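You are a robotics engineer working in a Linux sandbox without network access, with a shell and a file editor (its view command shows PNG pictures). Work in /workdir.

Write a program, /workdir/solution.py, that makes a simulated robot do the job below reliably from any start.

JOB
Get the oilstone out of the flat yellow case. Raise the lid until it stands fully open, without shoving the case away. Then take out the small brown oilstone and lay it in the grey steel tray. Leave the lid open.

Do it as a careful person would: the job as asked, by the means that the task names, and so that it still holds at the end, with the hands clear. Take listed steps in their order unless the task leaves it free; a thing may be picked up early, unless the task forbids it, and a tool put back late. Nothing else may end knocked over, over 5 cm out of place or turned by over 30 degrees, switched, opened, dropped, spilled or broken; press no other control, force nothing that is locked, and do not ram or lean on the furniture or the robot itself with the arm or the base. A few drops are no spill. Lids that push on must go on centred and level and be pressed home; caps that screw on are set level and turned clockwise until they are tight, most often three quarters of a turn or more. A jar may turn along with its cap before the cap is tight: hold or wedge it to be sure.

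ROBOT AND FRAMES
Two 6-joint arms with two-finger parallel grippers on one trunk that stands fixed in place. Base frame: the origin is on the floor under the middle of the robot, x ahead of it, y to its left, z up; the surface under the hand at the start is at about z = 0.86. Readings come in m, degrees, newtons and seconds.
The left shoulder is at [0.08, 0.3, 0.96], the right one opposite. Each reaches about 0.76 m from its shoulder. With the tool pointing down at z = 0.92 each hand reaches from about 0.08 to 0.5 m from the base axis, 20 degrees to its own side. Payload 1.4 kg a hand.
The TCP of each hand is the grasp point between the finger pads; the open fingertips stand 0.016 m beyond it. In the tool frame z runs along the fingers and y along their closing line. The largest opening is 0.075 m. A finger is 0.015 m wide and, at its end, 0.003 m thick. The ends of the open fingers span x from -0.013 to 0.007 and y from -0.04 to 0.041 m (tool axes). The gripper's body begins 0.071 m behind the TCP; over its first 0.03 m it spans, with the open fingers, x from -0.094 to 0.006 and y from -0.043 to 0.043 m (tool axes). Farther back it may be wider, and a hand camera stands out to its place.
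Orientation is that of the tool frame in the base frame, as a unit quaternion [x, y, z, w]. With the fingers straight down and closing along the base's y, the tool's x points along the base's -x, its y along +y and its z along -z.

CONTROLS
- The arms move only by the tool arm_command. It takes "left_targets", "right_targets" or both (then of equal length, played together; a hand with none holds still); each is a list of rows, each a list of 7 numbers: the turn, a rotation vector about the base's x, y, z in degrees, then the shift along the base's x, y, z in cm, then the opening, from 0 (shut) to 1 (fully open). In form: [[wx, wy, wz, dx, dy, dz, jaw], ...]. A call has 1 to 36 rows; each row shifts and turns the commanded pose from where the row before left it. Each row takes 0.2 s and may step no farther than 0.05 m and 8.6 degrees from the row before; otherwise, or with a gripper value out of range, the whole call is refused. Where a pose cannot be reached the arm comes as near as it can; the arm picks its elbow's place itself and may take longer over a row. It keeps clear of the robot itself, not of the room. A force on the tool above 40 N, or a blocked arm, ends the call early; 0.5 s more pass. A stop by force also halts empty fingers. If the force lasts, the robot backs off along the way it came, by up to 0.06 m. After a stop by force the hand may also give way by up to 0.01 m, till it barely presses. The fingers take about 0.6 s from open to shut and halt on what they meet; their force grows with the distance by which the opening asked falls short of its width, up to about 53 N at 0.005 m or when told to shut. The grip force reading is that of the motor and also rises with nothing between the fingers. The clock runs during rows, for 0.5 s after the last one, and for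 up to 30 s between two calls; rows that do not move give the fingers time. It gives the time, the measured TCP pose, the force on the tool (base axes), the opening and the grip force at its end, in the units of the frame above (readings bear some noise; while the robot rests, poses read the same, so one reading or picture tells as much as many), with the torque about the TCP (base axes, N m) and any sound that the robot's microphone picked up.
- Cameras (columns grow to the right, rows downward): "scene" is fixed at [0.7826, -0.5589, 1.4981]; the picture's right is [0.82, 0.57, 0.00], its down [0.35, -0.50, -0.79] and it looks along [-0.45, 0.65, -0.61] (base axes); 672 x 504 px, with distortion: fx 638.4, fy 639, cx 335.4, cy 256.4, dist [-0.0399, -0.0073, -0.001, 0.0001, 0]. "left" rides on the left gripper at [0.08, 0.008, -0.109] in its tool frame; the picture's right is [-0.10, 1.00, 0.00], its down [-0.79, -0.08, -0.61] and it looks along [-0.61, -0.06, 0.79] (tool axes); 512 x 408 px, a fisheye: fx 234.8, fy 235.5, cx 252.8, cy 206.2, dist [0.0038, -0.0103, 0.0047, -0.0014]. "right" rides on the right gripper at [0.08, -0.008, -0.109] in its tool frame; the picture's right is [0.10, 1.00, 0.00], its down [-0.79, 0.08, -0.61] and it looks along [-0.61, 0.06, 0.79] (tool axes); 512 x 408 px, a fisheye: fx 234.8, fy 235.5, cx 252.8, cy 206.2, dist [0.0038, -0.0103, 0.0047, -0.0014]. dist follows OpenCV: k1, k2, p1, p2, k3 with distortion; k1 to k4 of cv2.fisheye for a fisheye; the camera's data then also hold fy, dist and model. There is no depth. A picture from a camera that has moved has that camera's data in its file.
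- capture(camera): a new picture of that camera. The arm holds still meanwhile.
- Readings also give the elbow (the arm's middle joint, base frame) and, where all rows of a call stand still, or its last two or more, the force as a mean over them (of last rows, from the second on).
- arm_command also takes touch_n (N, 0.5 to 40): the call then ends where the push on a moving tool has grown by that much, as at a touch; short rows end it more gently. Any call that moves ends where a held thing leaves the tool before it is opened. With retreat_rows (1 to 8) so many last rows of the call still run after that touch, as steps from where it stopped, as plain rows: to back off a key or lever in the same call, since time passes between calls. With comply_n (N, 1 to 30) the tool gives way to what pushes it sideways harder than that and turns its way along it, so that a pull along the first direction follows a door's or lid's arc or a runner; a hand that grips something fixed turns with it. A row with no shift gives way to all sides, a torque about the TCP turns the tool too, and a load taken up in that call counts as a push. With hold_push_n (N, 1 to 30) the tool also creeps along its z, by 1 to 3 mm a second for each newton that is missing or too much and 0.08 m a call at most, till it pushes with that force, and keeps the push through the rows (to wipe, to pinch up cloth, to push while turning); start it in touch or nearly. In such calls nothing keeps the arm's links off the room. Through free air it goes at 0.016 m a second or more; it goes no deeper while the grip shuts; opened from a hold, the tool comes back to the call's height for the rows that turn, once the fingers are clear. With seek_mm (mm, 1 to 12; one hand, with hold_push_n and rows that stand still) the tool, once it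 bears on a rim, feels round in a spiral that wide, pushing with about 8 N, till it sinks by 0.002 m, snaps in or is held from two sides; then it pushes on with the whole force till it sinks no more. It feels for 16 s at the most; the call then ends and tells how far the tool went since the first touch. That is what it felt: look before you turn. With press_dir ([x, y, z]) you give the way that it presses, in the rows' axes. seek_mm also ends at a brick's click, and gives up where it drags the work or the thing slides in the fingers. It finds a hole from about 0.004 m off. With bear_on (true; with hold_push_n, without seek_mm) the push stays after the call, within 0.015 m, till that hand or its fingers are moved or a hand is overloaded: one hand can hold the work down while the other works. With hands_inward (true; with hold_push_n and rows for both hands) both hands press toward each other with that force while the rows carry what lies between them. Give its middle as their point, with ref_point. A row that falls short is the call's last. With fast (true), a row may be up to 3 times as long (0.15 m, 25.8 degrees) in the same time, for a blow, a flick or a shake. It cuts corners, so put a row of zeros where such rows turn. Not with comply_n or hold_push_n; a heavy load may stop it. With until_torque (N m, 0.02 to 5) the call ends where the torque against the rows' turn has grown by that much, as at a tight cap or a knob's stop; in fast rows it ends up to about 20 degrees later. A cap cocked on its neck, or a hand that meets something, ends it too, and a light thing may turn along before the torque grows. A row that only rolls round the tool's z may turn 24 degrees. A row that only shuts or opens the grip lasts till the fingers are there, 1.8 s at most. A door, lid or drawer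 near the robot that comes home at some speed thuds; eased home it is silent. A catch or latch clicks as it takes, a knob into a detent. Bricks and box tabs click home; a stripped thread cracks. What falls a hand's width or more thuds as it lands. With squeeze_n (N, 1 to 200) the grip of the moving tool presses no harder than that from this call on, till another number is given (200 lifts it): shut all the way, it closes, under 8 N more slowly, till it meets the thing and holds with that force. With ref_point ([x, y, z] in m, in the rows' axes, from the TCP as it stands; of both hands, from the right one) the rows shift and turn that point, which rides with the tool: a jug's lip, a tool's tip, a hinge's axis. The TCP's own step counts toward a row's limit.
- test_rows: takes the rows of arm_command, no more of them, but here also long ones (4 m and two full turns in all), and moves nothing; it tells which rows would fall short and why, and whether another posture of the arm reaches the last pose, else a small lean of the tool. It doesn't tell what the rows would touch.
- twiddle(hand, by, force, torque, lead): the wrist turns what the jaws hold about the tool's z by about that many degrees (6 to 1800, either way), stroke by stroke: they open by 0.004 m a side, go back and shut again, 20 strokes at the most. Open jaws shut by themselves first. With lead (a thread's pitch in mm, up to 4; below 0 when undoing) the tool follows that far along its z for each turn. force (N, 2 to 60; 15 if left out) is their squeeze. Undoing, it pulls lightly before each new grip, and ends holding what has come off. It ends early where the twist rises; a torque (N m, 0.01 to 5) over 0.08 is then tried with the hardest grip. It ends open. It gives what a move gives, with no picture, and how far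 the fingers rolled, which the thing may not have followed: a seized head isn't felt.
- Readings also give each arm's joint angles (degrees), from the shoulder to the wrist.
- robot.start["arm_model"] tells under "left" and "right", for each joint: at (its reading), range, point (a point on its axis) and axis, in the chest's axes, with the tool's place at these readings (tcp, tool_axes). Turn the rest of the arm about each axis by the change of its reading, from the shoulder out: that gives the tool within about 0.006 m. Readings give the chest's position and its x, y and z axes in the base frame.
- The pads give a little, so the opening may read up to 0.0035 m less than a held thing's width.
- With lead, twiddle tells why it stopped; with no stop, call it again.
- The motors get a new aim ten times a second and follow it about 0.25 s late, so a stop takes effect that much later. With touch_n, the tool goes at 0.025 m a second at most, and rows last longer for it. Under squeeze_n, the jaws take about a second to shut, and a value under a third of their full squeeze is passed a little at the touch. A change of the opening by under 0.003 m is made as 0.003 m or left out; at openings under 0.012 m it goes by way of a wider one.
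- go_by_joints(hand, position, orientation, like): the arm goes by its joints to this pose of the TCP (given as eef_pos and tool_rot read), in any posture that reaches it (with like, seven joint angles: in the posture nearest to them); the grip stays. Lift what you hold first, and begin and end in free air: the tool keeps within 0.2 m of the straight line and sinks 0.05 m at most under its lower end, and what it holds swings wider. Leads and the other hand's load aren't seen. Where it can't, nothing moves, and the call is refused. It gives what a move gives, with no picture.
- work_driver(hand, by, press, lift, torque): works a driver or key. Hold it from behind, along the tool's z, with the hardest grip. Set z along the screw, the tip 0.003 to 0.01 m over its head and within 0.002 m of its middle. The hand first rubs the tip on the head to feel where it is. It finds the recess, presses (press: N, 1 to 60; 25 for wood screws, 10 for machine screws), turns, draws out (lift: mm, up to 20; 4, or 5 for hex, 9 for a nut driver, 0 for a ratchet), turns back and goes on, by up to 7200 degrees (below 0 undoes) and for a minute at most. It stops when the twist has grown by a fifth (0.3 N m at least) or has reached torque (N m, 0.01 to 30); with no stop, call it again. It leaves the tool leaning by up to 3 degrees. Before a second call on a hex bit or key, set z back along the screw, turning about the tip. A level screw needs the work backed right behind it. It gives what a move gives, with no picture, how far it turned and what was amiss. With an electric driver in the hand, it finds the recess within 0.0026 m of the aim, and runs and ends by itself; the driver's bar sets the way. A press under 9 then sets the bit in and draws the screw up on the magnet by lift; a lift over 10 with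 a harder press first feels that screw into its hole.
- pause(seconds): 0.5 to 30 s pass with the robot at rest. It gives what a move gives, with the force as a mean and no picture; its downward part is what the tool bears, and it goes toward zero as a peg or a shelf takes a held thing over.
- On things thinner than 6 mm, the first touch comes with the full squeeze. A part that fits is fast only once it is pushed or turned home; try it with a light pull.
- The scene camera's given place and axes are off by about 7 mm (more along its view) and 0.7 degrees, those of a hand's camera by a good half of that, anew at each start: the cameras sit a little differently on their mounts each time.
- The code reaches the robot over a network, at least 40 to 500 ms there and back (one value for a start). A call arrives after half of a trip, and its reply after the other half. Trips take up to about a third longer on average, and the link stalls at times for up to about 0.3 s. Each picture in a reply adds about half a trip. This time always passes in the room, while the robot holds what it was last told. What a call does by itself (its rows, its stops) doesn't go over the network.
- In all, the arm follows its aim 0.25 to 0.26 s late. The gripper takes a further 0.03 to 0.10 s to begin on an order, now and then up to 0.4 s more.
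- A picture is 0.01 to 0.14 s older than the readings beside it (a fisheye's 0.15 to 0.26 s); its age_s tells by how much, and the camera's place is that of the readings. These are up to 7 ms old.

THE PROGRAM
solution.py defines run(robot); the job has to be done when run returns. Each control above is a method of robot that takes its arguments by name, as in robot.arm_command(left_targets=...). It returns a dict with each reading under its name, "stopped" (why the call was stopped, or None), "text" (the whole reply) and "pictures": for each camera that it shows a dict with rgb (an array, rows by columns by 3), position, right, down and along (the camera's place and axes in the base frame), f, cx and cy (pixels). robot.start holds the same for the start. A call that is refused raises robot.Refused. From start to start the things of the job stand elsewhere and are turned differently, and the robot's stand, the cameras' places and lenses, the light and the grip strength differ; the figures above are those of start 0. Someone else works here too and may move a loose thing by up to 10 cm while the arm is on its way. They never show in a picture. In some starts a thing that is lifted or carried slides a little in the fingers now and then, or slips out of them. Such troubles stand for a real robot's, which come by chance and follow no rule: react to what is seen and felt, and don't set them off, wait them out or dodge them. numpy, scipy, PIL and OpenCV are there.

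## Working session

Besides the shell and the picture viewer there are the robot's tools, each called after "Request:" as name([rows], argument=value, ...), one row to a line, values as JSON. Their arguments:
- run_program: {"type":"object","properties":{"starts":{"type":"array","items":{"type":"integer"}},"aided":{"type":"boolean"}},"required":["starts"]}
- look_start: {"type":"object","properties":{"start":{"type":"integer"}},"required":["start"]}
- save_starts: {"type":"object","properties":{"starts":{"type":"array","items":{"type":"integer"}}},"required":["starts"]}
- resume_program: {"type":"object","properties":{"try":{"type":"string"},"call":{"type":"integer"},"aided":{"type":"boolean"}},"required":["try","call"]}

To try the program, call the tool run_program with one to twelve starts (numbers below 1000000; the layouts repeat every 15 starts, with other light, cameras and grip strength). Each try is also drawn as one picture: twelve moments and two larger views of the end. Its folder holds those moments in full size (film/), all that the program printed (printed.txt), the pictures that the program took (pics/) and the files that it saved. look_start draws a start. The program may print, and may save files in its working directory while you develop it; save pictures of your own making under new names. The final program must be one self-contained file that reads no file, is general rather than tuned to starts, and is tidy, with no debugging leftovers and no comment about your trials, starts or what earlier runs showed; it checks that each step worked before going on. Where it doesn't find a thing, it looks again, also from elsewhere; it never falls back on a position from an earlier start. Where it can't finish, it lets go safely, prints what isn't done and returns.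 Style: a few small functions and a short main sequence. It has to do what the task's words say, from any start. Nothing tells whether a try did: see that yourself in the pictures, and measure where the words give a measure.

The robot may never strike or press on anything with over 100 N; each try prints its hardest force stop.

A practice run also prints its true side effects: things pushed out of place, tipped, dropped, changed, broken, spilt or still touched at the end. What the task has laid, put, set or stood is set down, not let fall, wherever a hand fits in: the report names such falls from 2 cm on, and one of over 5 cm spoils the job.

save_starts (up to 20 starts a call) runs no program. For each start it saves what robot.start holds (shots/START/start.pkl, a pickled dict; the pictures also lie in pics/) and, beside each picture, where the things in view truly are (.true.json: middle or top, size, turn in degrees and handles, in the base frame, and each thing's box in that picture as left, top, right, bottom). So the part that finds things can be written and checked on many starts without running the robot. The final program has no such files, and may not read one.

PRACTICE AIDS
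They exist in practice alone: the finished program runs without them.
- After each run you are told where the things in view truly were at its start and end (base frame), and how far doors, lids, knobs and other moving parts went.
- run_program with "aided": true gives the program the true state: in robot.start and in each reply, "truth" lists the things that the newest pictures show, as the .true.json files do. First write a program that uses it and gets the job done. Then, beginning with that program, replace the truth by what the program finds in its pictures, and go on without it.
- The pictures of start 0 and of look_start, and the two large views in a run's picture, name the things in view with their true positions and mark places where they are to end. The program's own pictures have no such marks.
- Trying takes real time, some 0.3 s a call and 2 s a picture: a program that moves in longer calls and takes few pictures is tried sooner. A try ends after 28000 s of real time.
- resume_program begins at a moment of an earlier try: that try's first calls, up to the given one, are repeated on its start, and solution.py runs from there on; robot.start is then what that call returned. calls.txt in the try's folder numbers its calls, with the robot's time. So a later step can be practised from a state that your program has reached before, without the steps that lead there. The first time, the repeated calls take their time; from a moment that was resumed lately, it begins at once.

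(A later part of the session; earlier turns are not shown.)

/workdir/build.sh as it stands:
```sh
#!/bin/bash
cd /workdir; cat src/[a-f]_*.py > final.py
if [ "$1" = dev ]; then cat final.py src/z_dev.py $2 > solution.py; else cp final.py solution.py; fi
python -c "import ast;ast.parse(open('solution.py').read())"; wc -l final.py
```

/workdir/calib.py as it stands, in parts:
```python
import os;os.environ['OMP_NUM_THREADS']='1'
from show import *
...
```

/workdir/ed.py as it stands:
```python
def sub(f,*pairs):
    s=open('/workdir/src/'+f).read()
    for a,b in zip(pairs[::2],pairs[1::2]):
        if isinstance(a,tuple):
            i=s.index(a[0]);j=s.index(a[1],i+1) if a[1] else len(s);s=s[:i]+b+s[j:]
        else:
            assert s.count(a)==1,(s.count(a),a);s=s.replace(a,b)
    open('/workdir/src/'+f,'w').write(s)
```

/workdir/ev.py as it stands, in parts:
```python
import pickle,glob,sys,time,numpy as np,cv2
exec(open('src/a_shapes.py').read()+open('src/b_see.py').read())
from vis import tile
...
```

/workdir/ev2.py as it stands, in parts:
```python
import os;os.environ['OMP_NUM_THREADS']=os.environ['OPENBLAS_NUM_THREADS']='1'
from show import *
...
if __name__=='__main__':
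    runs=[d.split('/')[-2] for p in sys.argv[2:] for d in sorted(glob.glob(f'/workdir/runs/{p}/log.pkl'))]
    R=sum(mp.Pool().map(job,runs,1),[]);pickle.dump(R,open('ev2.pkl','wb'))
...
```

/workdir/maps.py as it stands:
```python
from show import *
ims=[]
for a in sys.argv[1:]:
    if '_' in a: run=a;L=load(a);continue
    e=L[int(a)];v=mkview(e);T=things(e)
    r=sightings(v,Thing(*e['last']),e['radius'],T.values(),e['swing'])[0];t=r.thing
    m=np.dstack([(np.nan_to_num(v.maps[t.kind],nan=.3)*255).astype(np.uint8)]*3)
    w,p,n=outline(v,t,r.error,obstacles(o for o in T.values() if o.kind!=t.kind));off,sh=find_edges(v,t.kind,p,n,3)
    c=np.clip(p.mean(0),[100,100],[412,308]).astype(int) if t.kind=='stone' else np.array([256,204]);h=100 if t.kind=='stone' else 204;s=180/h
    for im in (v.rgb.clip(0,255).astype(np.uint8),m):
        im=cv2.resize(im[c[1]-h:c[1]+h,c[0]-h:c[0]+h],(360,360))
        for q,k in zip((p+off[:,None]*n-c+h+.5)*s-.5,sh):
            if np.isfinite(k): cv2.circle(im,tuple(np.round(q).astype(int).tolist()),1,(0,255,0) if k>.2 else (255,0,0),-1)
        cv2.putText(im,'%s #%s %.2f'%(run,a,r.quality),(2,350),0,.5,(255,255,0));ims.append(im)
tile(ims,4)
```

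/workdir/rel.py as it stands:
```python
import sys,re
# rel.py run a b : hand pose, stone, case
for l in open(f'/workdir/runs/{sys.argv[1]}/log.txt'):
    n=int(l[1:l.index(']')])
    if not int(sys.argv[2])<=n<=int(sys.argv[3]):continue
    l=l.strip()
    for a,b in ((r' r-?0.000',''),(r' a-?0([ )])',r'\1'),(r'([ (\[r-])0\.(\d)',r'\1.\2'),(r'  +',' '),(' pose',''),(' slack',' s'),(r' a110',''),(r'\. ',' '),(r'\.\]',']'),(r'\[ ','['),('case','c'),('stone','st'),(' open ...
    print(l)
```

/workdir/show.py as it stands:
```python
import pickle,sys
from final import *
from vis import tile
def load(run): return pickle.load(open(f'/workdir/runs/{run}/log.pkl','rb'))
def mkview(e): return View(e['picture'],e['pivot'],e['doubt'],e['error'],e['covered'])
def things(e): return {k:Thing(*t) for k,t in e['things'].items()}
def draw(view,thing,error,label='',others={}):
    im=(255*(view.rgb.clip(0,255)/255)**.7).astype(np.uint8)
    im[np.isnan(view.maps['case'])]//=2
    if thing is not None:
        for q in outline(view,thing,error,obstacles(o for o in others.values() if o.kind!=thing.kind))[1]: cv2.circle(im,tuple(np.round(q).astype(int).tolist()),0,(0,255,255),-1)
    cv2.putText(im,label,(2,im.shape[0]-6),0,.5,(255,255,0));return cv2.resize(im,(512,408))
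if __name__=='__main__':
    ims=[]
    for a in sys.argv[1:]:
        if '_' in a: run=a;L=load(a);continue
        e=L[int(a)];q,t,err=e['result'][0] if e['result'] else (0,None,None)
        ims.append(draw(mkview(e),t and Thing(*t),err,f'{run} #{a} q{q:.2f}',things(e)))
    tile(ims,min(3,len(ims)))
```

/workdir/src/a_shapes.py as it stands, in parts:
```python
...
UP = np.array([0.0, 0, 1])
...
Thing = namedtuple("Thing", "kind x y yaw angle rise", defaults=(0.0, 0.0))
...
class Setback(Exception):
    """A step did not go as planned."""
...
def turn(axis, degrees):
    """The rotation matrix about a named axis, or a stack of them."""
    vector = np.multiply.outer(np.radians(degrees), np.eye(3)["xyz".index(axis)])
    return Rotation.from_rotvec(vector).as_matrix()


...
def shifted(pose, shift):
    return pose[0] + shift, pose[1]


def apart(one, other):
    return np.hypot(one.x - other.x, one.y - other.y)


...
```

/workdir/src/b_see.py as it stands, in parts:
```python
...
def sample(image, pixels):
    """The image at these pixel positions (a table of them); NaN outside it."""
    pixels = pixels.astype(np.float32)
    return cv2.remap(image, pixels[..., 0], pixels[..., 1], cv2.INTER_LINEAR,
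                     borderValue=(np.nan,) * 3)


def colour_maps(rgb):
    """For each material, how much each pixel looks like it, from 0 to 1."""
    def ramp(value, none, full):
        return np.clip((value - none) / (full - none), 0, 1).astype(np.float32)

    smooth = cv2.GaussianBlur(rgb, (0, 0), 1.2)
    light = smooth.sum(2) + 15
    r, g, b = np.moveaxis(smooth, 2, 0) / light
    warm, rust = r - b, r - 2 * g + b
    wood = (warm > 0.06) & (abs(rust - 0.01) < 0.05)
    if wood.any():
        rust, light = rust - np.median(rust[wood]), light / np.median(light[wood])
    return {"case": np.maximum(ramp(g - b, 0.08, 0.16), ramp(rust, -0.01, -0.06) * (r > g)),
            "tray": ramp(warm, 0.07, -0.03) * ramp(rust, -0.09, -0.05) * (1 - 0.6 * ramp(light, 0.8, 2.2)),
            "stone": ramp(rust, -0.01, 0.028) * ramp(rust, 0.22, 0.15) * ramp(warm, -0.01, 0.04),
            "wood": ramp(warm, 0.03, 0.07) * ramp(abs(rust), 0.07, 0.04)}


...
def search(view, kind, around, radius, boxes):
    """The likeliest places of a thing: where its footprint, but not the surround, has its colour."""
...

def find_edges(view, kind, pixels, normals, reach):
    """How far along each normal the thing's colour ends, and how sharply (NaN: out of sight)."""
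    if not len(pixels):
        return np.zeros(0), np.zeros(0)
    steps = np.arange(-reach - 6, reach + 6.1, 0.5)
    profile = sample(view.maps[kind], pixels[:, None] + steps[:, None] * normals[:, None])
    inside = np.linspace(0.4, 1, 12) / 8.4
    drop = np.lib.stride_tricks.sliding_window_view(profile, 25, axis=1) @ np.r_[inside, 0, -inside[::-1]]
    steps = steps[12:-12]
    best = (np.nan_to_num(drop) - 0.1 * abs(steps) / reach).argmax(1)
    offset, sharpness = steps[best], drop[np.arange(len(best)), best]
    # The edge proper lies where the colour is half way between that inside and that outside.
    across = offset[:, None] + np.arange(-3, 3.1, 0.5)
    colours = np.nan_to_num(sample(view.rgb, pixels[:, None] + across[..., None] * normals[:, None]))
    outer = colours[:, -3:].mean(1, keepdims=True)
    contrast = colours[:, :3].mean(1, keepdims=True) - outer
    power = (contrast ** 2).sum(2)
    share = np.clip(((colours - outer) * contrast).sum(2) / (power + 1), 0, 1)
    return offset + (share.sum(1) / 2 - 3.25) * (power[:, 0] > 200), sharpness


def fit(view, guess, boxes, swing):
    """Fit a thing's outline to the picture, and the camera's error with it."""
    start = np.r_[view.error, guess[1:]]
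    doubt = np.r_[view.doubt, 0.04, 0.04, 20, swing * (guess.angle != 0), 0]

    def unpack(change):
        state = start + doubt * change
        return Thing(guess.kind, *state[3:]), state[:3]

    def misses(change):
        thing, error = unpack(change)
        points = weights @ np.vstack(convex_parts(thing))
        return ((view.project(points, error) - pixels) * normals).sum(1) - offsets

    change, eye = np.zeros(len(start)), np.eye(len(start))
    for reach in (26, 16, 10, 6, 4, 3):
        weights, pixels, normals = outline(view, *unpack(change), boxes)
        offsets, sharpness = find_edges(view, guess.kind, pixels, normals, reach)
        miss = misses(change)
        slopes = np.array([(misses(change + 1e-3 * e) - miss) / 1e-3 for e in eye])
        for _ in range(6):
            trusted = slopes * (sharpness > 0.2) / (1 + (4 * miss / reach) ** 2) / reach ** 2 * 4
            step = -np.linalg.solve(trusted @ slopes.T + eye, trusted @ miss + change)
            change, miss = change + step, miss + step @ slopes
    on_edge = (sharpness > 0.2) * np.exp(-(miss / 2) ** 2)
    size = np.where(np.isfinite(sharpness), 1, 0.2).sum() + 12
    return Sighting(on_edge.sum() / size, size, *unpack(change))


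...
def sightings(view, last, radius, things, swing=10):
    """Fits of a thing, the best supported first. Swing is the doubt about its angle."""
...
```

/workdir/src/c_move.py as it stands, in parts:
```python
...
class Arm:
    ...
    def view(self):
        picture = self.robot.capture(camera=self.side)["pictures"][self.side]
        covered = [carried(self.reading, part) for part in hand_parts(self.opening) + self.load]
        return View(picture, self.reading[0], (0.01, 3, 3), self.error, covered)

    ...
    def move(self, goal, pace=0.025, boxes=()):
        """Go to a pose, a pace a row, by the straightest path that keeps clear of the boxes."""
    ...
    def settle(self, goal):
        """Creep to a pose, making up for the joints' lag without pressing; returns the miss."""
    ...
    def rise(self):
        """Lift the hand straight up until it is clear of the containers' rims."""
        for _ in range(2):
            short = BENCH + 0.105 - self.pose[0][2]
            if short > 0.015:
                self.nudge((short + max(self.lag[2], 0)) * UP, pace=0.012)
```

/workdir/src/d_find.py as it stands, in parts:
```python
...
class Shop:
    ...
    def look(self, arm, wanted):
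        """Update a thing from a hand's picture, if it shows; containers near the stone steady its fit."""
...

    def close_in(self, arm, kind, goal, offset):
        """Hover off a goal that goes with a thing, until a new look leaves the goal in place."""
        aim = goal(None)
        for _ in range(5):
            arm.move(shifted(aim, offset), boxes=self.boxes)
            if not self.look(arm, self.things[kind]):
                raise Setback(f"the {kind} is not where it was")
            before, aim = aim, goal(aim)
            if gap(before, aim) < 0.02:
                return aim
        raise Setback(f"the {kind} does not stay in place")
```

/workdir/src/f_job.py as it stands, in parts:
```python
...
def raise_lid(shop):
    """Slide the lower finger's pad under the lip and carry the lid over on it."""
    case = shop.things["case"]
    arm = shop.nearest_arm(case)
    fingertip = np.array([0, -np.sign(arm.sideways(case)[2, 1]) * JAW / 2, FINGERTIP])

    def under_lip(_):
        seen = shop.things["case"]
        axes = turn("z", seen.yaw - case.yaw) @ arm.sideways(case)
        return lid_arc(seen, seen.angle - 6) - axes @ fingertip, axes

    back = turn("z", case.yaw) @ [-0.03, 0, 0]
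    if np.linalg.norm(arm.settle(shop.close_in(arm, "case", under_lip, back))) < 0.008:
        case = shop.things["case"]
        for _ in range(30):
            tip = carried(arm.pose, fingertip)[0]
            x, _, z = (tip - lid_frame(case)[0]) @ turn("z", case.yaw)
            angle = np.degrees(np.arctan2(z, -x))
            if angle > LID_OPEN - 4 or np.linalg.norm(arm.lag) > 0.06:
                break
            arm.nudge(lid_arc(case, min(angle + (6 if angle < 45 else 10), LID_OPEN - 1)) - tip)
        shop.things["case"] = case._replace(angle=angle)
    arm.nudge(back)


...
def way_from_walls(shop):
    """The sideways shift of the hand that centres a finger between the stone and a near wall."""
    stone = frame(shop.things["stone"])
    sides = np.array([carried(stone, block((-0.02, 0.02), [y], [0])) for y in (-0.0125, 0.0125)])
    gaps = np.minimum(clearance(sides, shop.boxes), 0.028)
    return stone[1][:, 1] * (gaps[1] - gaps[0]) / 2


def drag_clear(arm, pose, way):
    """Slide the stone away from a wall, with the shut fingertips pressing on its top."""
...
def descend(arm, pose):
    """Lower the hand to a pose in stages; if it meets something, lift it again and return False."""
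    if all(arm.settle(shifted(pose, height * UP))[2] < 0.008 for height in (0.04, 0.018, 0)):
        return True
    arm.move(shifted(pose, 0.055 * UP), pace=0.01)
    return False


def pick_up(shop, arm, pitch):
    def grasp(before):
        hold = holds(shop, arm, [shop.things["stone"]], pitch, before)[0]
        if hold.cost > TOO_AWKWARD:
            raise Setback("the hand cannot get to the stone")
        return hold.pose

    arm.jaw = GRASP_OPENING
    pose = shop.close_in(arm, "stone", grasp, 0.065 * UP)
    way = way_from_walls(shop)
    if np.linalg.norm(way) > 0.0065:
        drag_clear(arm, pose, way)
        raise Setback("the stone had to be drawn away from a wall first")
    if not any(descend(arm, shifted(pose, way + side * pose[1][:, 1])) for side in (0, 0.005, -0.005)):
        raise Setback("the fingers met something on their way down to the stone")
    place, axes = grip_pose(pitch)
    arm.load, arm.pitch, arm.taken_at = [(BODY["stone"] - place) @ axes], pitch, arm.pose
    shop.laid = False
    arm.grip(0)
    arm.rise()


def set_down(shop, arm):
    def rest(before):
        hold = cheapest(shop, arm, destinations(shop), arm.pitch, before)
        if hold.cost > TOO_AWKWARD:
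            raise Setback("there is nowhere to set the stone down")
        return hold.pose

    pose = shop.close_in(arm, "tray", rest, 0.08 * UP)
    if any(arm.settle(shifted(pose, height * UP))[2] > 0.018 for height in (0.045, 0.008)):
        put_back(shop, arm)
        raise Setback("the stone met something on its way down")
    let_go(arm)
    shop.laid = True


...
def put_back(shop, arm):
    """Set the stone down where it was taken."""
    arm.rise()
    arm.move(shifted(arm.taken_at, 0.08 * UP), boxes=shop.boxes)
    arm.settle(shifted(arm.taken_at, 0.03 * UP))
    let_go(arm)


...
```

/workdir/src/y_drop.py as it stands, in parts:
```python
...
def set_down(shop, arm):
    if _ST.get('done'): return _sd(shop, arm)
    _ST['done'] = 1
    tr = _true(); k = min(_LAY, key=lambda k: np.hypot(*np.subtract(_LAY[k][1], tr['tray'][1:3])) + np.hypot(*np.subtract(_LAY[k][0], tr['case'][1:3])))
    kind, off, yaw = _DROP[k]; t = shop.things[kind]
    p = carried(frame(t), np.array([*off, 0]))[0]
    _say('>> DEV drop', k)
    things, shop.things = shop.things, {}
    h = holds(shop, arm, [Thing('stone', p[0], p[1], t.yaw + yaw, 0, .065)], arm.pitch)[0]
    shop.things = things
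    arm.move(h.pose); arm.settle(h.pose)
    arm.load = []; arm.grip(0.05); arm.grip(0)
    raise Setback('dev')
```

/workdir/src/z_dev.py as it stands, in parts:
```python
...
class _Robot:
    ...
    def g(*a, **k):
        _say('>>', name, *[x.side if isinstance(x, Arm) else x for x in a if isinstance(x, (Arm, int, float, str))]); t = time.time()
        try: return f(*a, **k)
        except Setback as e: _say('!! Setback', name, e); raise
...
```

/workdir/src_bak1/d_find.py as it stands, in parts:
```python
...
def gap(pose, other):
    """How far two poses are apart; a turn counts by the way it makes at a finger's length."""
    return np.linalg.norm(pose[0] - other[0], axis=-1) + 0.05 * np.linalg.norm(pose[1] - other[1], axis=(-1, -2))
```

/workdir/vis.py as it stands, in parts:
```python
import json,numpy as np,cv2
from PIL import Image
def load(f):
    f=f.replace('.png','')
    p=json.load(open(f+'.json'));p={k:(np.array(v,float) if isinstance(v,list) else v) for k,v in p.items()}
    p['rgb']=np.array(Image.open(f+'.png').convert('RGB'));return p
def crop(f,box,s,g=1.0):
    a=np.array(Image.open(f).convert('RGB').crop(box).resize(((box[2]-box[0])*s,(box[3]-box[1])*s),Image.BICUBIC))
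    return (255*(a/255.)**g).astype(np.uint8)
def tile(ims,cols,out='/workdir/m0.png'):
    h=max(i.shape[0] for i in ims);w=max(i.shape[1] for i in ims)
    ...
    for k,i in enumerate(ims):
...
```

```bash
cd /workdir && python summ.py '011*' | cut -c1-700; python rel.py 011_start9 40 62 | cut -c1-130; echo ...; python rel.py 011_start9 82 116 | sed 's/ c(.470 -.250 0)//' | cut -c1-140
```

```text
011_start0 lid |pick r41 ![63]ir way down to the stone |pick r41 [76]off4 rel(r66 a0) |pick r12 [95]off4 slid-11 rel(r0 a3) |pick l30 [120]off4 ![121] not between the fingers |pick l30 [135]off3 rel(r4 a0) || lag lid 15 case 0/0 [109, 109] t0.72#42 c0.61#8 s0.53#11
011_start2 lid |pick r41 [53]off6 rel(r60 a11) |pick l41 ![65]tone is not where it was |pick l41 ![72]tone is not where it was |pick l41 ![78]tone is not where it was |pick l41 ![84]tone is not where it was |pick l41 ![92]tone is not where it was |pick l12 |drag l ![111]n away from a wall first |pick l22 ![117]tone is not where it was |pick l22 ![125]tone is not where it was |pick l41 ![131] cannot get to the stone |pick l22 |drag l ![151]n away from a wall first |pick l30 [167]off5 rel(r4 a90) || lag lid 15 case 0/1 [108, 106] t0.72#91 c0.61#8 s0.33#48
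011_start5 lid |pick r36 [49]off3 rel(r69 a1) |pick l30 [70]off5 rel(r4 a90) || lag lid 18 case 0/1 [107, 108] t0.69#22 c0.58#8 s0.52#21
011_start6 lid |pick r30 ![41]tone is not where it was |pick r30 [57]off1 ![58] not between the fingers |pick r30 [70]off4 ![71] not between the fingers |pick r30 [85]off1 slid19 rel(r45 a17) |pick r12 [105]off10 slid-15 rel(r4 a8) || lag lid 15 case 1/1 [108, 109] t0.73#39 c0.55#8 s0.41#14
011_start9 lid |pick r41 ![62]ir way down to the stone |pick r41 [77]off3 slid14 rel(r20 a6) |pick l22 [98]off1 ![101]tray is not where it was rel(r4 a3) || lag lid 14 case 0/0 [108, 109] t0.00#24 c0.64#8 s0.57#17
011_start11 lid |pick r41 [49]off1 rel(r63 a3) |pick r30 [66]off1 slid21 rel(r0 a18) |pick l30 [92]off4 rel(r7 a5) || lag lid 23 case 0/2 [107, 108] t0.69#18 c0.61#8 s0.63#15
[40] see#10 c(.475 -.256 -1) true c(.470 -.250 0) err [-8.2 -1.7 1.2] [.79, .79, .25, .25, .26]
[40] see#11 st(.481 -.256 -91 r.004) true st(.470 -.250 -90 r.004) err [-3.4 -1.7 .7] [.61, .21, .27, .2]
[40] >> choose_grip
[40] >> pick_up right 41
[41] r 16 [.479 -.262 .094] [-5 40 82] lag [-2 -0 2] s 6.6 .0481 c(.470 -.250 0) st(.470 -.250 -90 r.004)
[42] see#12 c(.470 -.253 -1) true c(.470 -.250 0) err [0 1.8 .9] [.77, .77, .2, .21, .27]
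[42] see#13 st(.470 -.244 -91 r.004) true st(.470 -.250 -90 r.004) err [4.6 1.5 .1] [.65, .65, .65, .45, .32]
[43] r 7 [.472 -.249 .06 ] [-6 41 79] lag [0 1 -5] s 17.3 .0481 c(.470 -.250 0) st(.451 -.280 -90 r.004)
[44] r 1 [.47 -.25 .064] [-6 41 79] lag [-1 1 -6] s 16.3 .0481 c(.470 -.250 0) st(.451 -.280 -90 r.004)
[45] r 4 [.471 -.25 .053] [-7 41 79] lag [0 0 2] s 20.2 .0481 c(.470 -.250 0) st(.451 -.280 -90 r.004)
[46] r 2 [.471 -.25 .047] [-7 41 79] lag [1 1 2] s 21.6 .0481 c(.470 -.250 0) st(.451 -.280 -90 r.004)
[47] r 4 [.471 -.25 .045] [-8 43 78] lag [1 1 20] s 25.2 .0481 c(.470 -.250 0) st(.451 -.280 -90 r.004)
[48] r 2 [.471 -.251 .044] [-10 43 77] lag [2 0 31] s 25.2 .0481 c(.470 -.250 0) st(.451 -.280 -90 r.004)
[49] r 7 [.47 -.249 .084] [-8 41 79] lag [-0 1 2] s 13.9 .0481 c(.470 -.250 0) st(.451 -.280 -90 r.004)
[50] r 3 [.467 -.25 .067] [-7 41 79] lag [1 2 2] s 18.0 .0481 c(.470 -.250 0) st(.451 -.280 -90 r.004)
[51] r 4 [.466 -.249 .049] [-7 41 79] lag [2 3 5] s 22.6 .0481 c(.470 -.250 0) st(.451 -.280 -90 r.004)
[52] r 1 [.466 -.251 .046] [-7 41 79] lag [2 2 6] s 23.1 .0481 c(.470 -.250 0) st(.451 -.280 -90 r.004)
[53] r 4 [.465 -.25 .045] [-9 42 78] lag [2 2 24] s 24.9 .0481 c(.470 -.250 0) st(.451 -.280 -90 r.004)
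[54] r 7 [.464 -.25 .078] [-7 41 79] lag [-1 0 -4] s 14.5 .0481 c(.470 -.250 0) st(.451 -.280 -90 r.004)
[55] r 3 [.474 -.25 .073] [-7 41 79] lag [-3 0 2] s 15.5 .0481 c(.470 -.250 0) st(.451 -.280 -90 r.004)
[56] r 1 [.477 -.25 .071] [-8 41 79] lag [-1 0 5] s 16.3 .0481 c(.470 -.250 0) st(.451 -.280 -90 r.004)
[57] r 1 [.478 -.25 .069] [-8 41 79] lag [1 0 6] s 17.1 .0481 c(.470 -.250 0) st(.451 -.280 -90 r.004)
[58] r 1 [.474 -.25 .064] [-7 41 79] lag [-1 0 2] s 17.5 .0481 c(.470 -.250 0) st(.451 -.280 -90 r.004)
[59] r 4 [.477 -.25 .05 ] [-8 41 79] lag [1 0 6] s 21.2 .0481 c(.470 -.250 0) st(.451 -.280 -90 r.004)
[60] r 1 [.476 -.25 .047] [-7 41 79] lag [2 0 7] s 22.1 .0481 c(.470 -.250 0) st(.451 -.280 -90 r.004)
[61] r 4 [.476 -.251 .045] [-9 42 78] lag [3 -1 25] s 25.3 .0481 c(.470 -.250 0) st(.451 -.280 -90 r.004)
[62] r 7 [.475 -.251 .083] [-7 41 79] lag [-0 -0 1] s 13.2 .0481 c(.470 -.250 0) st(.451 -.280 -90 r.004)
[62] !! Setback pick_up the fingers met something on their way down to the st
...
[82] r 4 [.58 .139 .077] [-55 1 1] lag [-8 -5 -25] s 3.3 .0239 st(.564 .145 -135 a5 r.011)
[83] r 4 [.582 .138 .086] [-56 1 1] lag [-4 -4 -16] s 2.6 .0239 st(.564 .146 -135 a6 r.020)
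[84] r 2 [.585 .141 .088] [-57 1 1] lag [-1 -0 -14] s 2.6 .0500 st(.558 .149 -136)
[85] r 2 [.585 .143 .094] [-58 1 1] lag [-1 2 -8] s 2.6 .0000 st(.558 .149 -136)
[86] r 22 [.302 -.296 .218] [-34 8 12] lag [2 4 -2] s 22.6 .0000 st(.558 .149 -136)
[87] l 12 [.537 .159 .144] [-26 -0 -0] lag [-0 1 4] s 14.1 .0750 st(.558 .149 -136)
[88] see#20 tray(.555 .082 -64) true tray(.622 .251 136) err [-2.6 2.4 1.8] [.01]
[88] see#21 st(.558 .144 45) true st(.558 .149 -136) err [-2.7 1 2.5] [.6, .6, .58, .6, .34]
[88] >> choose_grip
[88] >> pick_up left 22
[89] l 11 [.554 .141 .086] [-12 19 61] lag [0 2 -2] s 2.0 .0481 st(.558 .149 -136)
[90] see#22 tray(.544 .055 -53) true tray(.622 .251 136) err [-4.6 1.7 3 ] [.03]
[90] see#23 st(.564 .146 44) true st(.558 .149 -136) err [-7.3 2 1.9] [.59, .59, .59, .44, .49]
[91] l 4 [.558 .141 .065] [-12 20 60] lag [1 -1 0] s 2.9 .0481 st(.558 .149 -136)
[92] l 1 [.556 .143 .057] [-11 20 60] lag [-1 -1 -6] s 3.7 .0481 st(.558 .149 -136)
[93] l 1 [.558 .143 .069] [-13 20 60] lag [-0 -1 2] s 2.1 .0481 st(.558 .149 -136)
[94] l 1 [.558 .144 .06 ] [-12 20 60] lag [-1 -0 -3] s 3.3 .0481 st(.558 .149 -136)
[95] l 4 [.557 .143 .042] [-11 19 60] lag [-1 -1 -2] s 5.2 .0481 st(.558 .149 -136)
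[96] l 4 [.558 .144 .016] [-10 19 60] lag [-2 -0 -9] s 9.0 .0481 st(.558 .149 -136)
[97] l 1 [.557 .144 .022] [-10 19 60] lag [-2 -0 -9] s 7.7 .0481 st(.558 .149 -136)
[98] l 2 [.557 .145 .025] [-10 19 60] lag [-2 1 -6] s 7.7 .0244 st(.557 .149 -136 a1 r.001)
[99] l 7 [.557 .144 .098] [-15 19 60] lag [-3 1 -13] s 2.1 .0244 st(.555 .150 -136 a4 r.068)
[99] >> set_down left
[100] l 16 [.527 .081 .101] [-18 -11 -31] lag [-0 4 -6] s 2.3 .0244 st(.524 .083 122 a2 r.070)
[101] see#24 tray(.530 .071 -58) true tray(.622 .251 136) err [-7.3 2 1.9] [.0]
[101] !! Setback set_down the tray is not where it was
[102] l 6 [.484 .096 .13 ] [-23 -0 -0] lag [-1 3 -10] s 25.3 .0244 st(.488 .099 154 a1 r.102)
[103] see#25 tray(.541 .073 -83) true tray(.622 .251 136) err [-8.2 1.2 2.1] [.06]
[106] see#26 wide tray(.608 .262 -44) true tray(.622 .251 136) err [7 .6 .2] [.62, .46, .21, .01]
[106] see#27 wide tray(.627 .249 -45) true tray(.622 .251 136) err [-7.7 3 1.5] [.74, .37, .0]
[106] see#28 wide tray(.719 .322 -46) true tray(.622 .251 136) err [1.8 1.5 .8] [.53, .13]
[107] l 8 [.573 .251 .137] [-24 0 -0] lag [-4 -2 -3] s 1.9 .0244 st(.573 .250 175 a2 r.107)
[108] see#29 tray(.628 .256 -45) true tray(.622 .251 136) err [-8.2 3.3 2 ] [.75, .5, .36]
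[108] >> set_down left
[109] l 3 [.603 .273 .106] [-27 -4 -11] lag [-5 1 -1] s 3.8 .0244 st(.604 .271 166 a5 r.075)
[110] see#30 tray(.628 .254 -44) true tray(.622 .251 136) err [-9.3 1.8 .6] [.7, .7, .44, .23]
[111] l 6 [.609 .27 .063] [-25 -1 -12] lag [-4 2 -9] s 3.4 .0244 st(.607 .269 166 a3 r.036)
[112] l 2 [.609 .27 .078] [-26 -1 -12] lag [-2 2 -2] s 2.2 .0244 st(.606 .269 166 a3 r.049)
[113] l 1 [.608 .269 .073] [-25 -1 -12] lag [-2 2 -3] s 1.5 .0244 st(.604 .269 166 a3 r.044)
[114] l 7 [.606 .269 .035] [-21 -1 -12] lag [-3 1 -3] s 3.4 .0244 st(.602 .269 166 a3 r.006)
[115] l 1 [.607 .269 .036] [-22 -1 -12] lag [-3 1 -2] s 2.7 .0244 st(.603 .268 166 a3 r.007)
[115] >> let_go left
[116] l 3 [.609 .269 .032] [-22 -1 -12] lag [-1 1 2] s 4.3 .0244 st(.606 .268 166 a3 r.004)
```

```bash
cd /workdir && python rel.py 011_start9 77 82 | sed 's/ c(.470 -.250 0)//' | cut -c1-140; echo; python rel.py 011_start2 56 135 | grep -E 'see.* st|>>' | grep -v choose | cut -c1-150; echo;  python rel.py 011_start6 38 44 | grep see | cut -c1-150; python rel.py 011_start0 41 47 | cut -c1-150
```

```text
[77] r 2 [.451 -.282 .029] [-3 41 86] lag [0 0 6] s 18.7 .0246 st(.453 -.280 -90 r.004)
[78] r 7 [.451 -.282 .096] [-1 41 86] lag [-0 -0 -9] s 6.6 .0239 st(.453 -.280 -90 r.057)
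[78] >> DEV drop 9
[79] r 18 [.572 .124 .08 ] [-51 1 2] lag [-6 -11 -8] s 2.1 .0239 st(.555 .130 -135 a4 r.019)
[80] r 3 [.577 .133 .076] [-54 1 1] lag [-7 -12 -21] s 3.1 .0239 st(.560 .139 -135 a4 r.012)
[81] r 3 [.574 .139 .075] [-54 1 1] lag [-10 -8 -27] s 3.4 .0239 st(.561 .143 -135 a5 r.011)
[82] r 4 [.58 .139 .077] [-55 1 1] lag [-8 -5 -25] s 3.3 .0239 st(.564 .145 -135 a5 r.011)

[62] see#18 st(.582 -.014 -25) true st(.552 -.034 -51 a129) err [2.6 1.8 -3.9] [.46, .45, .42, .3, .26]
[63] >> pick_up left 41
[65] see#21 st(.551 -.047 -60) true st(.552 -.034 -51 a129) err [-1.5 -1.5 -1.2] [.37, .29, .33, .13, .13]
[69] see#24 st(.566 -.011 -26) true st(.552 -.034 -51 a129) err [-2.5 1.9 -3.7] [.45, .45, .44, .45, .37]
[70] >> pick_up left 41
[72] see#27 st(.563 -.042 -45) true st(.552 -.034 -51 a129) err [4.3 -1.8 -.3] [.34, .34, .38, .38, .25]
[75] see#30 st(.577 -.018 -29) true st(.552 -.034 -51 a129) err [-3.3 1.9 -3.5] [.47, .47, .45, .49, .45]
[76] >> pick_up left 41
[78] see#33 st(.550 -.047 -60) true st(.552 -.034 -51 a129) err [-1.1 -1.3 -1.1] [.35, .35, .33, .22, .22]
[81] see#36 st(.563 -.009 -29) true st(.552 -.034 -51 a129) err [-3 1.9 -3.6] [.48, .47, .47, .45, .4]
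[82] >> pick_up left 41
[84] see#39 st(.550 -.039 -55 a25) true st(.552 -.034 -51 a129) err [.9 -1.2 -1.2] [.42, .39, .39, .2, .2]
[87] see#42 st(.559 -.015 -26) true st(.552 -.034 -51 a129) err [-2.8 1.9 -3.3] [.45, .47, .47, .38, .38]
[88] >> pick_up left 41
[90] see#45 st(.554 -.046 -57) true st(.552 -.034 -51 a129) err [-.9 -1 -.9] [.42, .42, .31, .31, .26]
[92] see#48 st(.552 -.043 -61) true st(.552 -.034 -51 a129) err [-.5 -1.4 -1 ] [.33, .33, .4, .39, .35]
[95] see#51 st(.549 -.029 -61 a27) true st(.552 -.034 -51 a129) err [-1.7 2 -3.9] [.47, .42, .41, .38, .38]
[96] >> pick_up left 12
[98] see#54 st(.547 -.034 -52 a25) true st(.552 -.034 -51 a129) err [-2.8 -2.1 -.6] [.71, .7, .68, .52, .52]
[98] >> drag_clear left
[114] see#57 st(.557 -.021 -49 a19) true st(.553 -.031 -53 a140) err [-3.3 1.7 -3.6] [.51, .48, .46, .51, .49]
[115] >> pick_up left 22
[117] see#60 st(.550 -.035 -50 a27) true st(.553 -.031 -53 a140) err [1.3 -1.5 -.8] [.4, .38, .35, .36, .34]
[120] see#63 st(.552 -.022 -47 a20) true st(.553 -.031 -53 a140) err [-3.9 1.8 -3.5] [.54, .54, .52, .55, .55]
[121] >> pick_up left 22
[123] see#66 st(.549 -.034 -58 a25) true st(.553 -.031 -53 a140) err [-1 -1.3 -1.6] [.43, .41, .4, .39, .4]
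[125] see#69 st(.552 -.030 -57 a25) true st(.553 -.031 -53 a140) err [-1.4 -1.3 -.9] [.42, .4, .4, .45, .43]
[128] see#72 st(.575 -.015 -25) true st(.553 -.031 -53 a140) err [-5.3 2 -3.5] [.57, .43, .52, .42, .36]
[129] >> pick_up left 41
[131] see#75 st(.550 -.035 -55 a26) true st(.553 -.031 -53 a140) err [.6 -.8 -1.5] [.62, .48, .36, .36, .38]
[134] see#78 st(.563 -.021 -47 a17) true st(.553 -.031 -53 a140) err [-2.6 2 -3.7] [.49, .48, .58, .55, .43]
[135] >> pick_up left 22

[39] see#10 c(.533 -.248 -2) true c(.521 -.250 0) err [-12.2 -1.2 3.5] [.76, .76, .3, .27, .21]
[39] see#11 st(.527 -.219 -91 r.004) true st(.507 -.223 -89 r.004) err [-7.1 -1.1 2.9] [.61, .4, .2, .2, .26]
[41] see#12 c(.525 -.242 -2) true c(.521 -.250 0) err [-6.7 .8 3.8] [.77, .77, .0, .2, .21]
[41] see#13 tray(.503 .012 -85) true tray(.494 -.001 96) err [-6 1.2 4 ] [.62, .61]
[41] see#14 st(.511 -.203 -90 r.004) true st(.507 -.223 -89 r.004) err [-5.3 1.2 3.9] [.41, .41, .41, .31, .27]
[43] see#15 c(.531 -.241 -2) true c(.521 -.250 0) err [-11.9 -.5 3.9] [.79, .79, .71, .42, .25]
[43] see#16 tray(.516 .014 -86) true tray(.494 -.001 96) err [-8.8 -.2 4.2] [.83, .83]
[43] see#17 st(.521 -.212 -92 r.004) true st(.507 -.223 -89 r.004) err [-8.1 -.2 4.1] [.59, .58, .58, .4]
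[41] see#12 c(.525 -.147 1) true c(.520 -.150 0) err [-6.8 .1 3 ] [.7, .69, .12, .17, .25]
[41] see#13 st(.525 -.140 -89 r.004) true st(.520 -.150 -90 r.004) err [-1.7 -.8 2 ] [.67, .67, .65, .49, .43]
[42] r 6 [.527 -.15 .056] [-14 39 68] lag [2 -2 -9] s 20.7 .0480 c(.520 -.150 0) st(.499 -.128 -90 r.004)
[43] r 2 [.524 -.146 .064] [-14 39 67] lag [-0 -2 -10] s 19.2 .0480 c(.520 -.150 0) st(.499 -.128 -90 r.004)
[44] r 1 [.525 -.146 .068] [-14 39 67] lag [-0 -1 -7] s 18.4 .0480 c(.520 -.150 0) st(.499 -.128 -90 r.004)
[45] r 4 [.527 -.145 .05 ] [-15 39 67] lag [1 -0 -3] s 23.5 .0480 c(.520 -.150 0) st(.499 -.128 -90 r.004)
[46] r 1 [.525 -.145 .044] [-14 39 67] lag [1 0 -5] s 24.5 .0480 c(.520 -.150 0) st(.499 -.128 -90 r.004)
[47] r 3 [.525 -.146 .043] [-16 39 67] lag [0 1 11] s 27.9 .0480 c(.520 -.150 0) st(.499 -.128 -90 r.004)
```

```bash
cd /workdir && for r in runs/009_* runs/010_*; do grep -B1 -A2 -m2 '>> set_down' $r/log.txt | grep -v '>>' | python3 -c "
import sys,re
o=[]
for l in sys.stdin:
    m=re.search(r' ([lr]) \d+ pose \[(.*?)\] .* lag \[(.*?)\] .*open (\S+).*stone\(\S+ \S+ \S+ a(\S+) r(\S+)\)',l)
    if m: o.append('%s z%.0f lag%.0f st%.0f a%s'%(m[1],1000*float(m[2].split()[2]),float(m[3].split()[2]),1000*float(m[6]),m[5]))
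    m=re.search(r'err \[\s*(\S+)',l)
    if m: o.append('err '+m[1])
print('$r'[5:],' | '.join(o))"; done; python maps.py 011_start2 18 21 54 72 011_start6 14 011_start5 21
```

```text
009_start0 r z100 lag0 st78 a1 | r z79 lag-14 st51 a2 | err -7.8 | l z96 lag-4 st73 a0 | l z85 lag-12 st61 a2 | err -6.4
009_start1 r z99 lag-1 st76 a1 | r z86 lag-11 st53 a12 | err -6.6
009_start10 r z86 lag-14 st57 a1 | r z82 lag-11 st47 a9 | err 4.5 | l z85 lag-15 st54 a4 | l z97 lag0 st70 a2 | err -5.2
009_start11 r z97 lag-3 st73 a5 | r z90 lag-3 st62 a2 | err 7.9 | l z97 lag-3 st73 a0 | l z87 lag-10 st61 a3 | err -3.9
009_start14 r z102 lag2 st74 a1 | r z89 lag-8 st53 a1 | err 3.2 | err -3.7 | r z93 lag-4 st67 a8 | err -6.2
009_start2 r z95 lag-5 st68 a0 | r z82 lag-11 st58 a2 | err 10. | l z93 lag-7 st70 a2 | l z87 lag-10 st63 a3 | err 4.7
009_start22 r z84 lag-16 st55 a3 | r z78 lag-15 st47 a4 | err -0.1 | l z90 lag-10 st63 a2 | l z91 lag-6 st65 a1 | err 0.8
009_start3 r z88 lag-12 st63 a3 | r z96 lag-1 st69 a10 | err 5.2
009_start4 r z99 lag-1 st72 a1 | r z81 lag-12 st48 a1 | err 6.3 | l z97 lag-3 st73 a0 | l z88 lag-9 st64 a3 | err -5.1
009_start6 r z94 lag-6 st68 a0 | r z94 lag-3 st55 a4 | err -13.5
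009_start8 r z86 lag-14 st61 a2 | r z85 lag-8 st58 a3 | err -0. | l z98 lag-2 st73 a1 | l z85 lag-12 st61 a2 | err 1.1
009_start9 r z89 lag-11 st65 a2 | r z93 lag-4 st51 a5 | err -13.8
010_start15 l z83 lag-22 st59 a9 | l z94 lag-13 st77 a2 | err -13.7
010_start16 l z86 lag-19 st59 a19 | l z93 lag-14 st70 a4 | err -6.4
010_start18 l z77 lag-28 st37 a17 | l z101 lag-6 st66 a4 | err -4.1
010_start20 r z93 lag-12 st68 a2 | r z101 lag-6 st74 a1 | err -6.1
010_start24 r z94 lag-11 st70 a2 | r z101 lag-6 st59 a9 | err -11.7
010_start25 r z103 lag-2 st78 a1 | r z94 lag-9 st64 a9 | err -5.3 | err -0.4 | r z97 lag-6 st70 a5 | err -6.3
010_start26 r z99 lag-6 st73 a0 | r z104 lag-3 st54 a13 | err -4.1
010_start27 r z104 lag-1 st79 a2 | r z104 lag-3 st71 a4 | err 0.1
010_start28 r z92 lag-13 st67 a2 | r z103 lag-4 st77 a5 | err 1.7
010_start29 r z96 lag-9 st73 a1 | r z101 lag0 st4 a0 | r z93 lag-12 st66 a5 | r z101 lag-6 st59 a5 | err -11.9
```

View /workdir/m0.png

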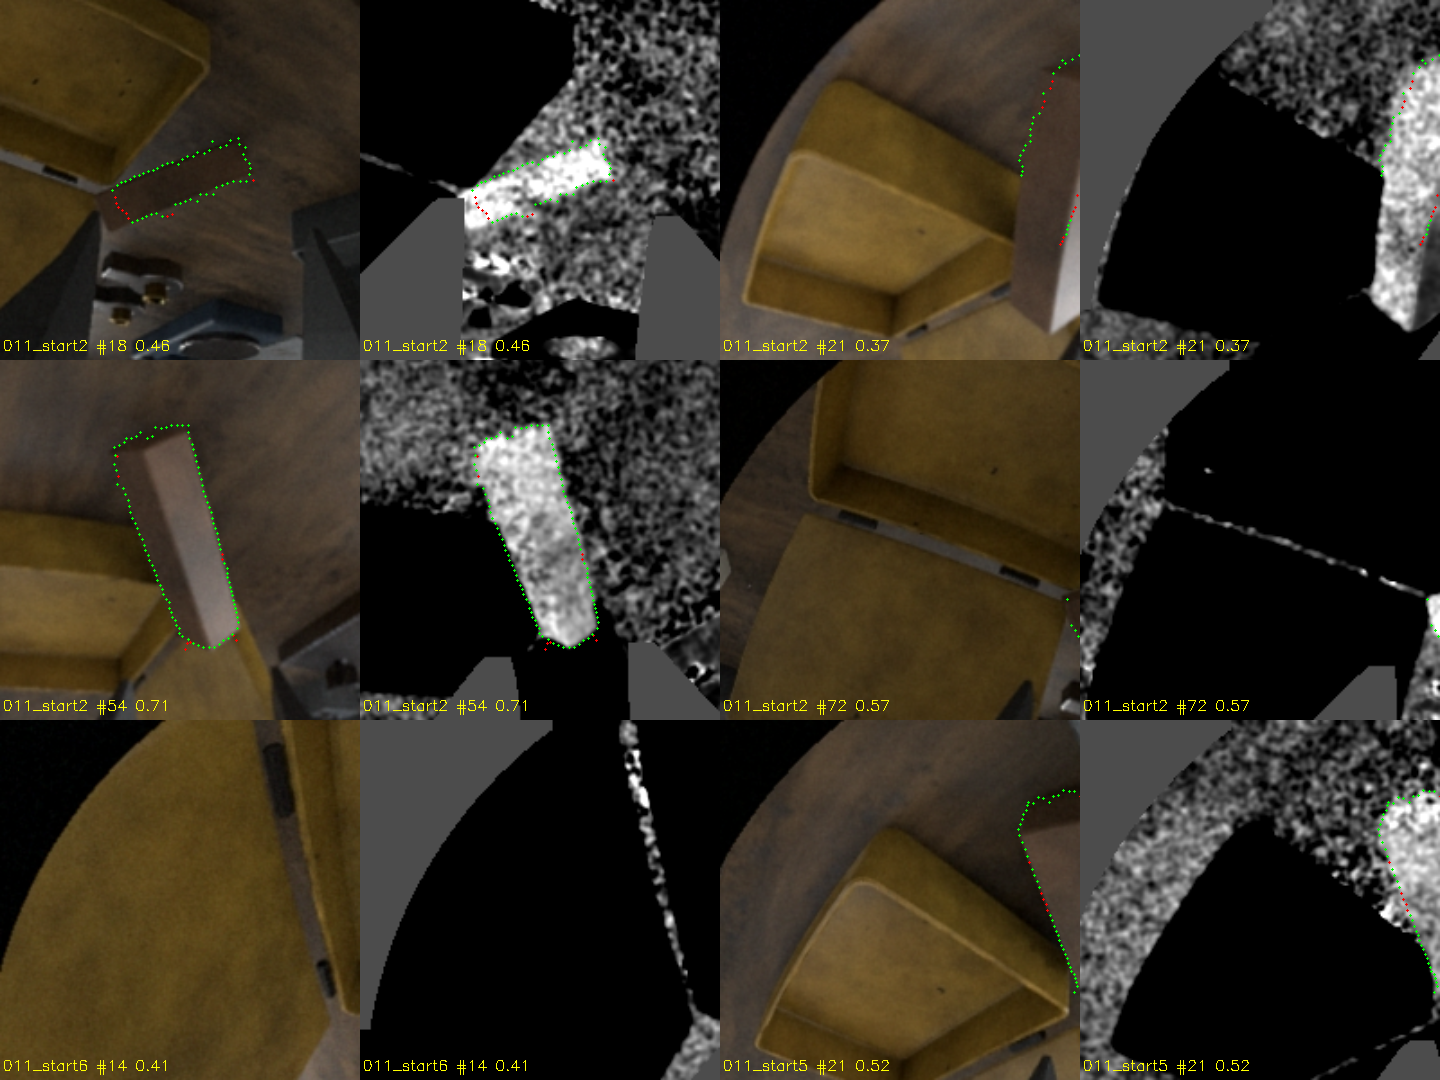

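```bash
cd /workdir && sed -i 's/np.clip(p.mean(0)/np.clip(p[p[:,0]>0].mean(0)/' maps.py && python maps.py 011_start6 14 011_start0 11 010_start20 12 010_start16 11
```

```text
(no output)
```

View /workdir/m0.png

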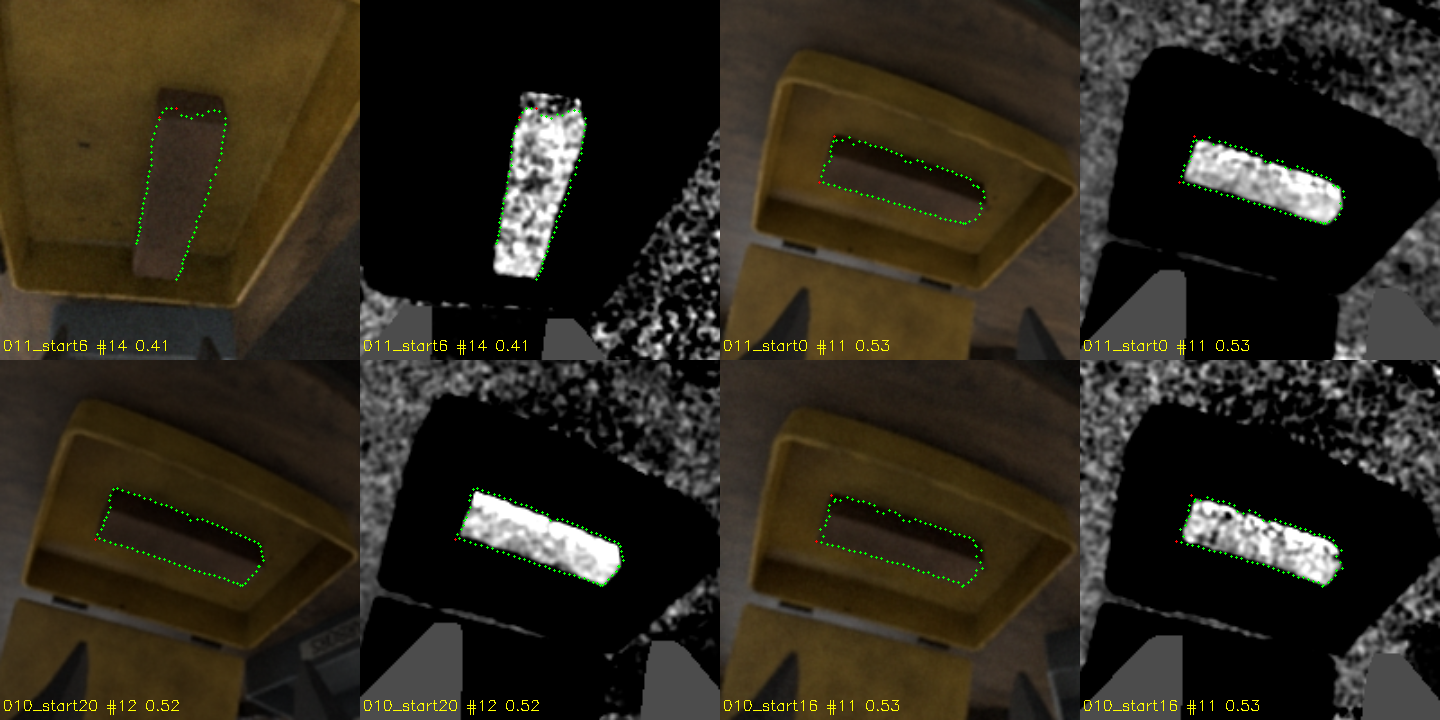

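```bash
cd /workdir && cat > ev3.py <<'E'
"""stone fits: quality and error relative to the container fitted in the same picture"""
import os;os.environ['OMP_NUM_THREADS']=os.environ['OPENBLAS_NUM_THREADS']='1'
from show import *
import glob,multiprocessing as mp
cv2.setNumThreads(0)
def job(run):
    R=[]
    for i,e in enumerate(load(run)):
        if e['kind']!='stone' or e['radius']>.3: continue
        tr=Thing(*e['true']['stone'])
        if not .002<tr.rise<.006 or 5<tr.angle%90<85 or apart(tr,Thing(*e['last']))>.14: continue
        T=things(e);k=min(('case','tray'),key=lambda k:apart(T[k],tr))
        v=mkview(e);F=sightings(v,Thing(*e['last']),e['radius'],T.values(),e['swing']);f=F[0]
        d=(np.subtract(f.thing[1:3],T[k][1:3])-np.subtract(tr[1:3],e['true'][k][1:3]))@turn('z',tr.yaw)[:2,:2]
        R.append((k,run,i,f.quality,*(1000*d),1000*(f.error[0]-v.error[0]),max([g.quality for g in F if apart(g.thing,f.thing)>.04]+[0])))
    return R
if __name__=='__main__':
    runs=[d.split('/')[-2] for p in sys.argv[1:] for d in sorted(glob.glob(f'/workdir/runs/{p}/log.pkl'))]
    R=sum(mp.Pool().map(job,runs,1),[])
    for k in ('case','tray'):
        A=sorted([r for r in R if r[0]==k],key=lambda r:r[3]);M=np.array([r[3:] for r in A])
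        print(k,len(A),'q',np.round(np.percentile(M[:,0],[0,5,50]),2),A[0][1:3],'along/across/drise mean',M[:,1:4].mean(0).round(1),'sd',M[:,1:4].std(0).round(1),'max',abs(M[:,1:4]).max(0).round(1),'false',M[:,4].max().round(2))
E
./build.sh dev; python ev3.py '01[01]*'
python - <<'E'
from ed import sub
sub('b_see.py',
('            "stone": ramp(rust','            "wood"'),'''            "stone": brown * ramp(rust, -0.01, 0.028),
            "brown": brown,
''',
'    return {"case": np.max','''    brown = ramp(rust, -0.07, -0.02) * ramp(rust, 0.22, 0.15) * ramp(warm, -0.01, 0.04)
    return {"case": np.max''',
'def find_edges(view, kind, pixels','def find_edges(view, colour, pixels',
"the thing's colour ends","a colour ends",
'profile = sample(view.maps[kind]','profile = sample(view.maps[colour]',
'find_edges(view, guess.kind, pixels','find_edges(view, colour, pixels',
'    start = np.r_[view.error, guess[1:]]\n','''    colour = "brown" if guess.rise else guess.kind           # in a container, only the stone is brown
    start = np.r_[view.error, guess[1:]]
''')
E
./build.sh dev; python ev3.py '01[01]*'
```

```text
880 final.py
case 54 q [0.41 0.5  0.65] ('011_start6', 14) along/across/drise mean [-4.   2.3  3.6] sd [4.2 3.5 2. ] max [12.  15.2  7.5] false 0.52
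tray 15 q [0.58 0.62 0.81] ('011_start5', 25) along/across/drise mean [0.9 0.3 0.5] sd [2.1 2.5 1.2] max [6.6 7.6 4.6] false 0.53
883 final.py
case 54 q [0.57 0.65 0.79] ('010_start18', 17) along/across/drise mean [-1.1  1.1  1.2] sd [2.1 1.9 1.2] max [6.3 6.5 3.8] false 0.52
tray 15 q [0.63 0.66 0.81] ('011_start5', 25) along/across/drise mean [ 0.2  0.2 -0.4] sd [1.5 2.7 1.6] max [3.  7.8 4. ] false 0.53
```

```bash
cd /workdir && python - <<'E'
from ed import sub
sub('c_move.py','BENCH + 0.105 - self.pose','BENCH + 0.115 - self.pose','if short > 0.015:','if short > 0.018:')
sub('d_find.py',('    def close_in',None),'''    def close_in(self, arm, kind, goal, offsets):
        """Hover at each offset from a goal and look; start over if the goal's thing has moved."""
        aim, stage = goal(None), 0
        for _ in range(8):
            arm.move(shifted(aim, offsets[stage]), boxes=self.boxes)
            if not self.look(arm, self.things[kind]):
                raise Setback(f"the {kind} is not where it was")
            before, aim = aim, goal(aim)
            stage = stage + 1 if gap(before, aim) < 0.02 else 0
            if stage == len(offsets):
                return aim
        raise Setback(f"the {kind} does not stay in place")

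''')
sub('f_job.py','under_lip, back)','under_lip, [back])',
('    pose = shop.close_in(arm, "stone"','    place, axes = grip_pose'),'''    for side in (0, 0, 0.005, -0.005):
        pose = shop.close_in(arm, "stone", grasp, [0.075 * UP, 0.045 * UP])
        way = way_from_walls(shop)
        if np.linalg.norm(way) > 0.0065:
            drag_clear(arm, pose, way)
            raise Setback("the stone had to be drawn away from a wall first")
        if descend(arm, shifted(pose, way + side * pose[1][:, 1])):
            break
    else:
        raise Setback("the fingers met something on their way down to the stone")
''',
'rest, 0.08 * UP)','rest, [0.105 * UP])','for height in (0.045, 0.008)','for height in (0.05, 0.008)','shifted(arm.taken_at, 0.08 * UP)','shifted(arm.taken_at, 0.105 * UP)')
sub('y_drop.py',"    arm.move(h.pose); arm.settle(h.pose)","    arm.move(shifted(h.pose, .04 * UP)); arm.settle(h.pose)")
E
./build.sh dev src/y_drop.py
```

```text
887 final.py
```

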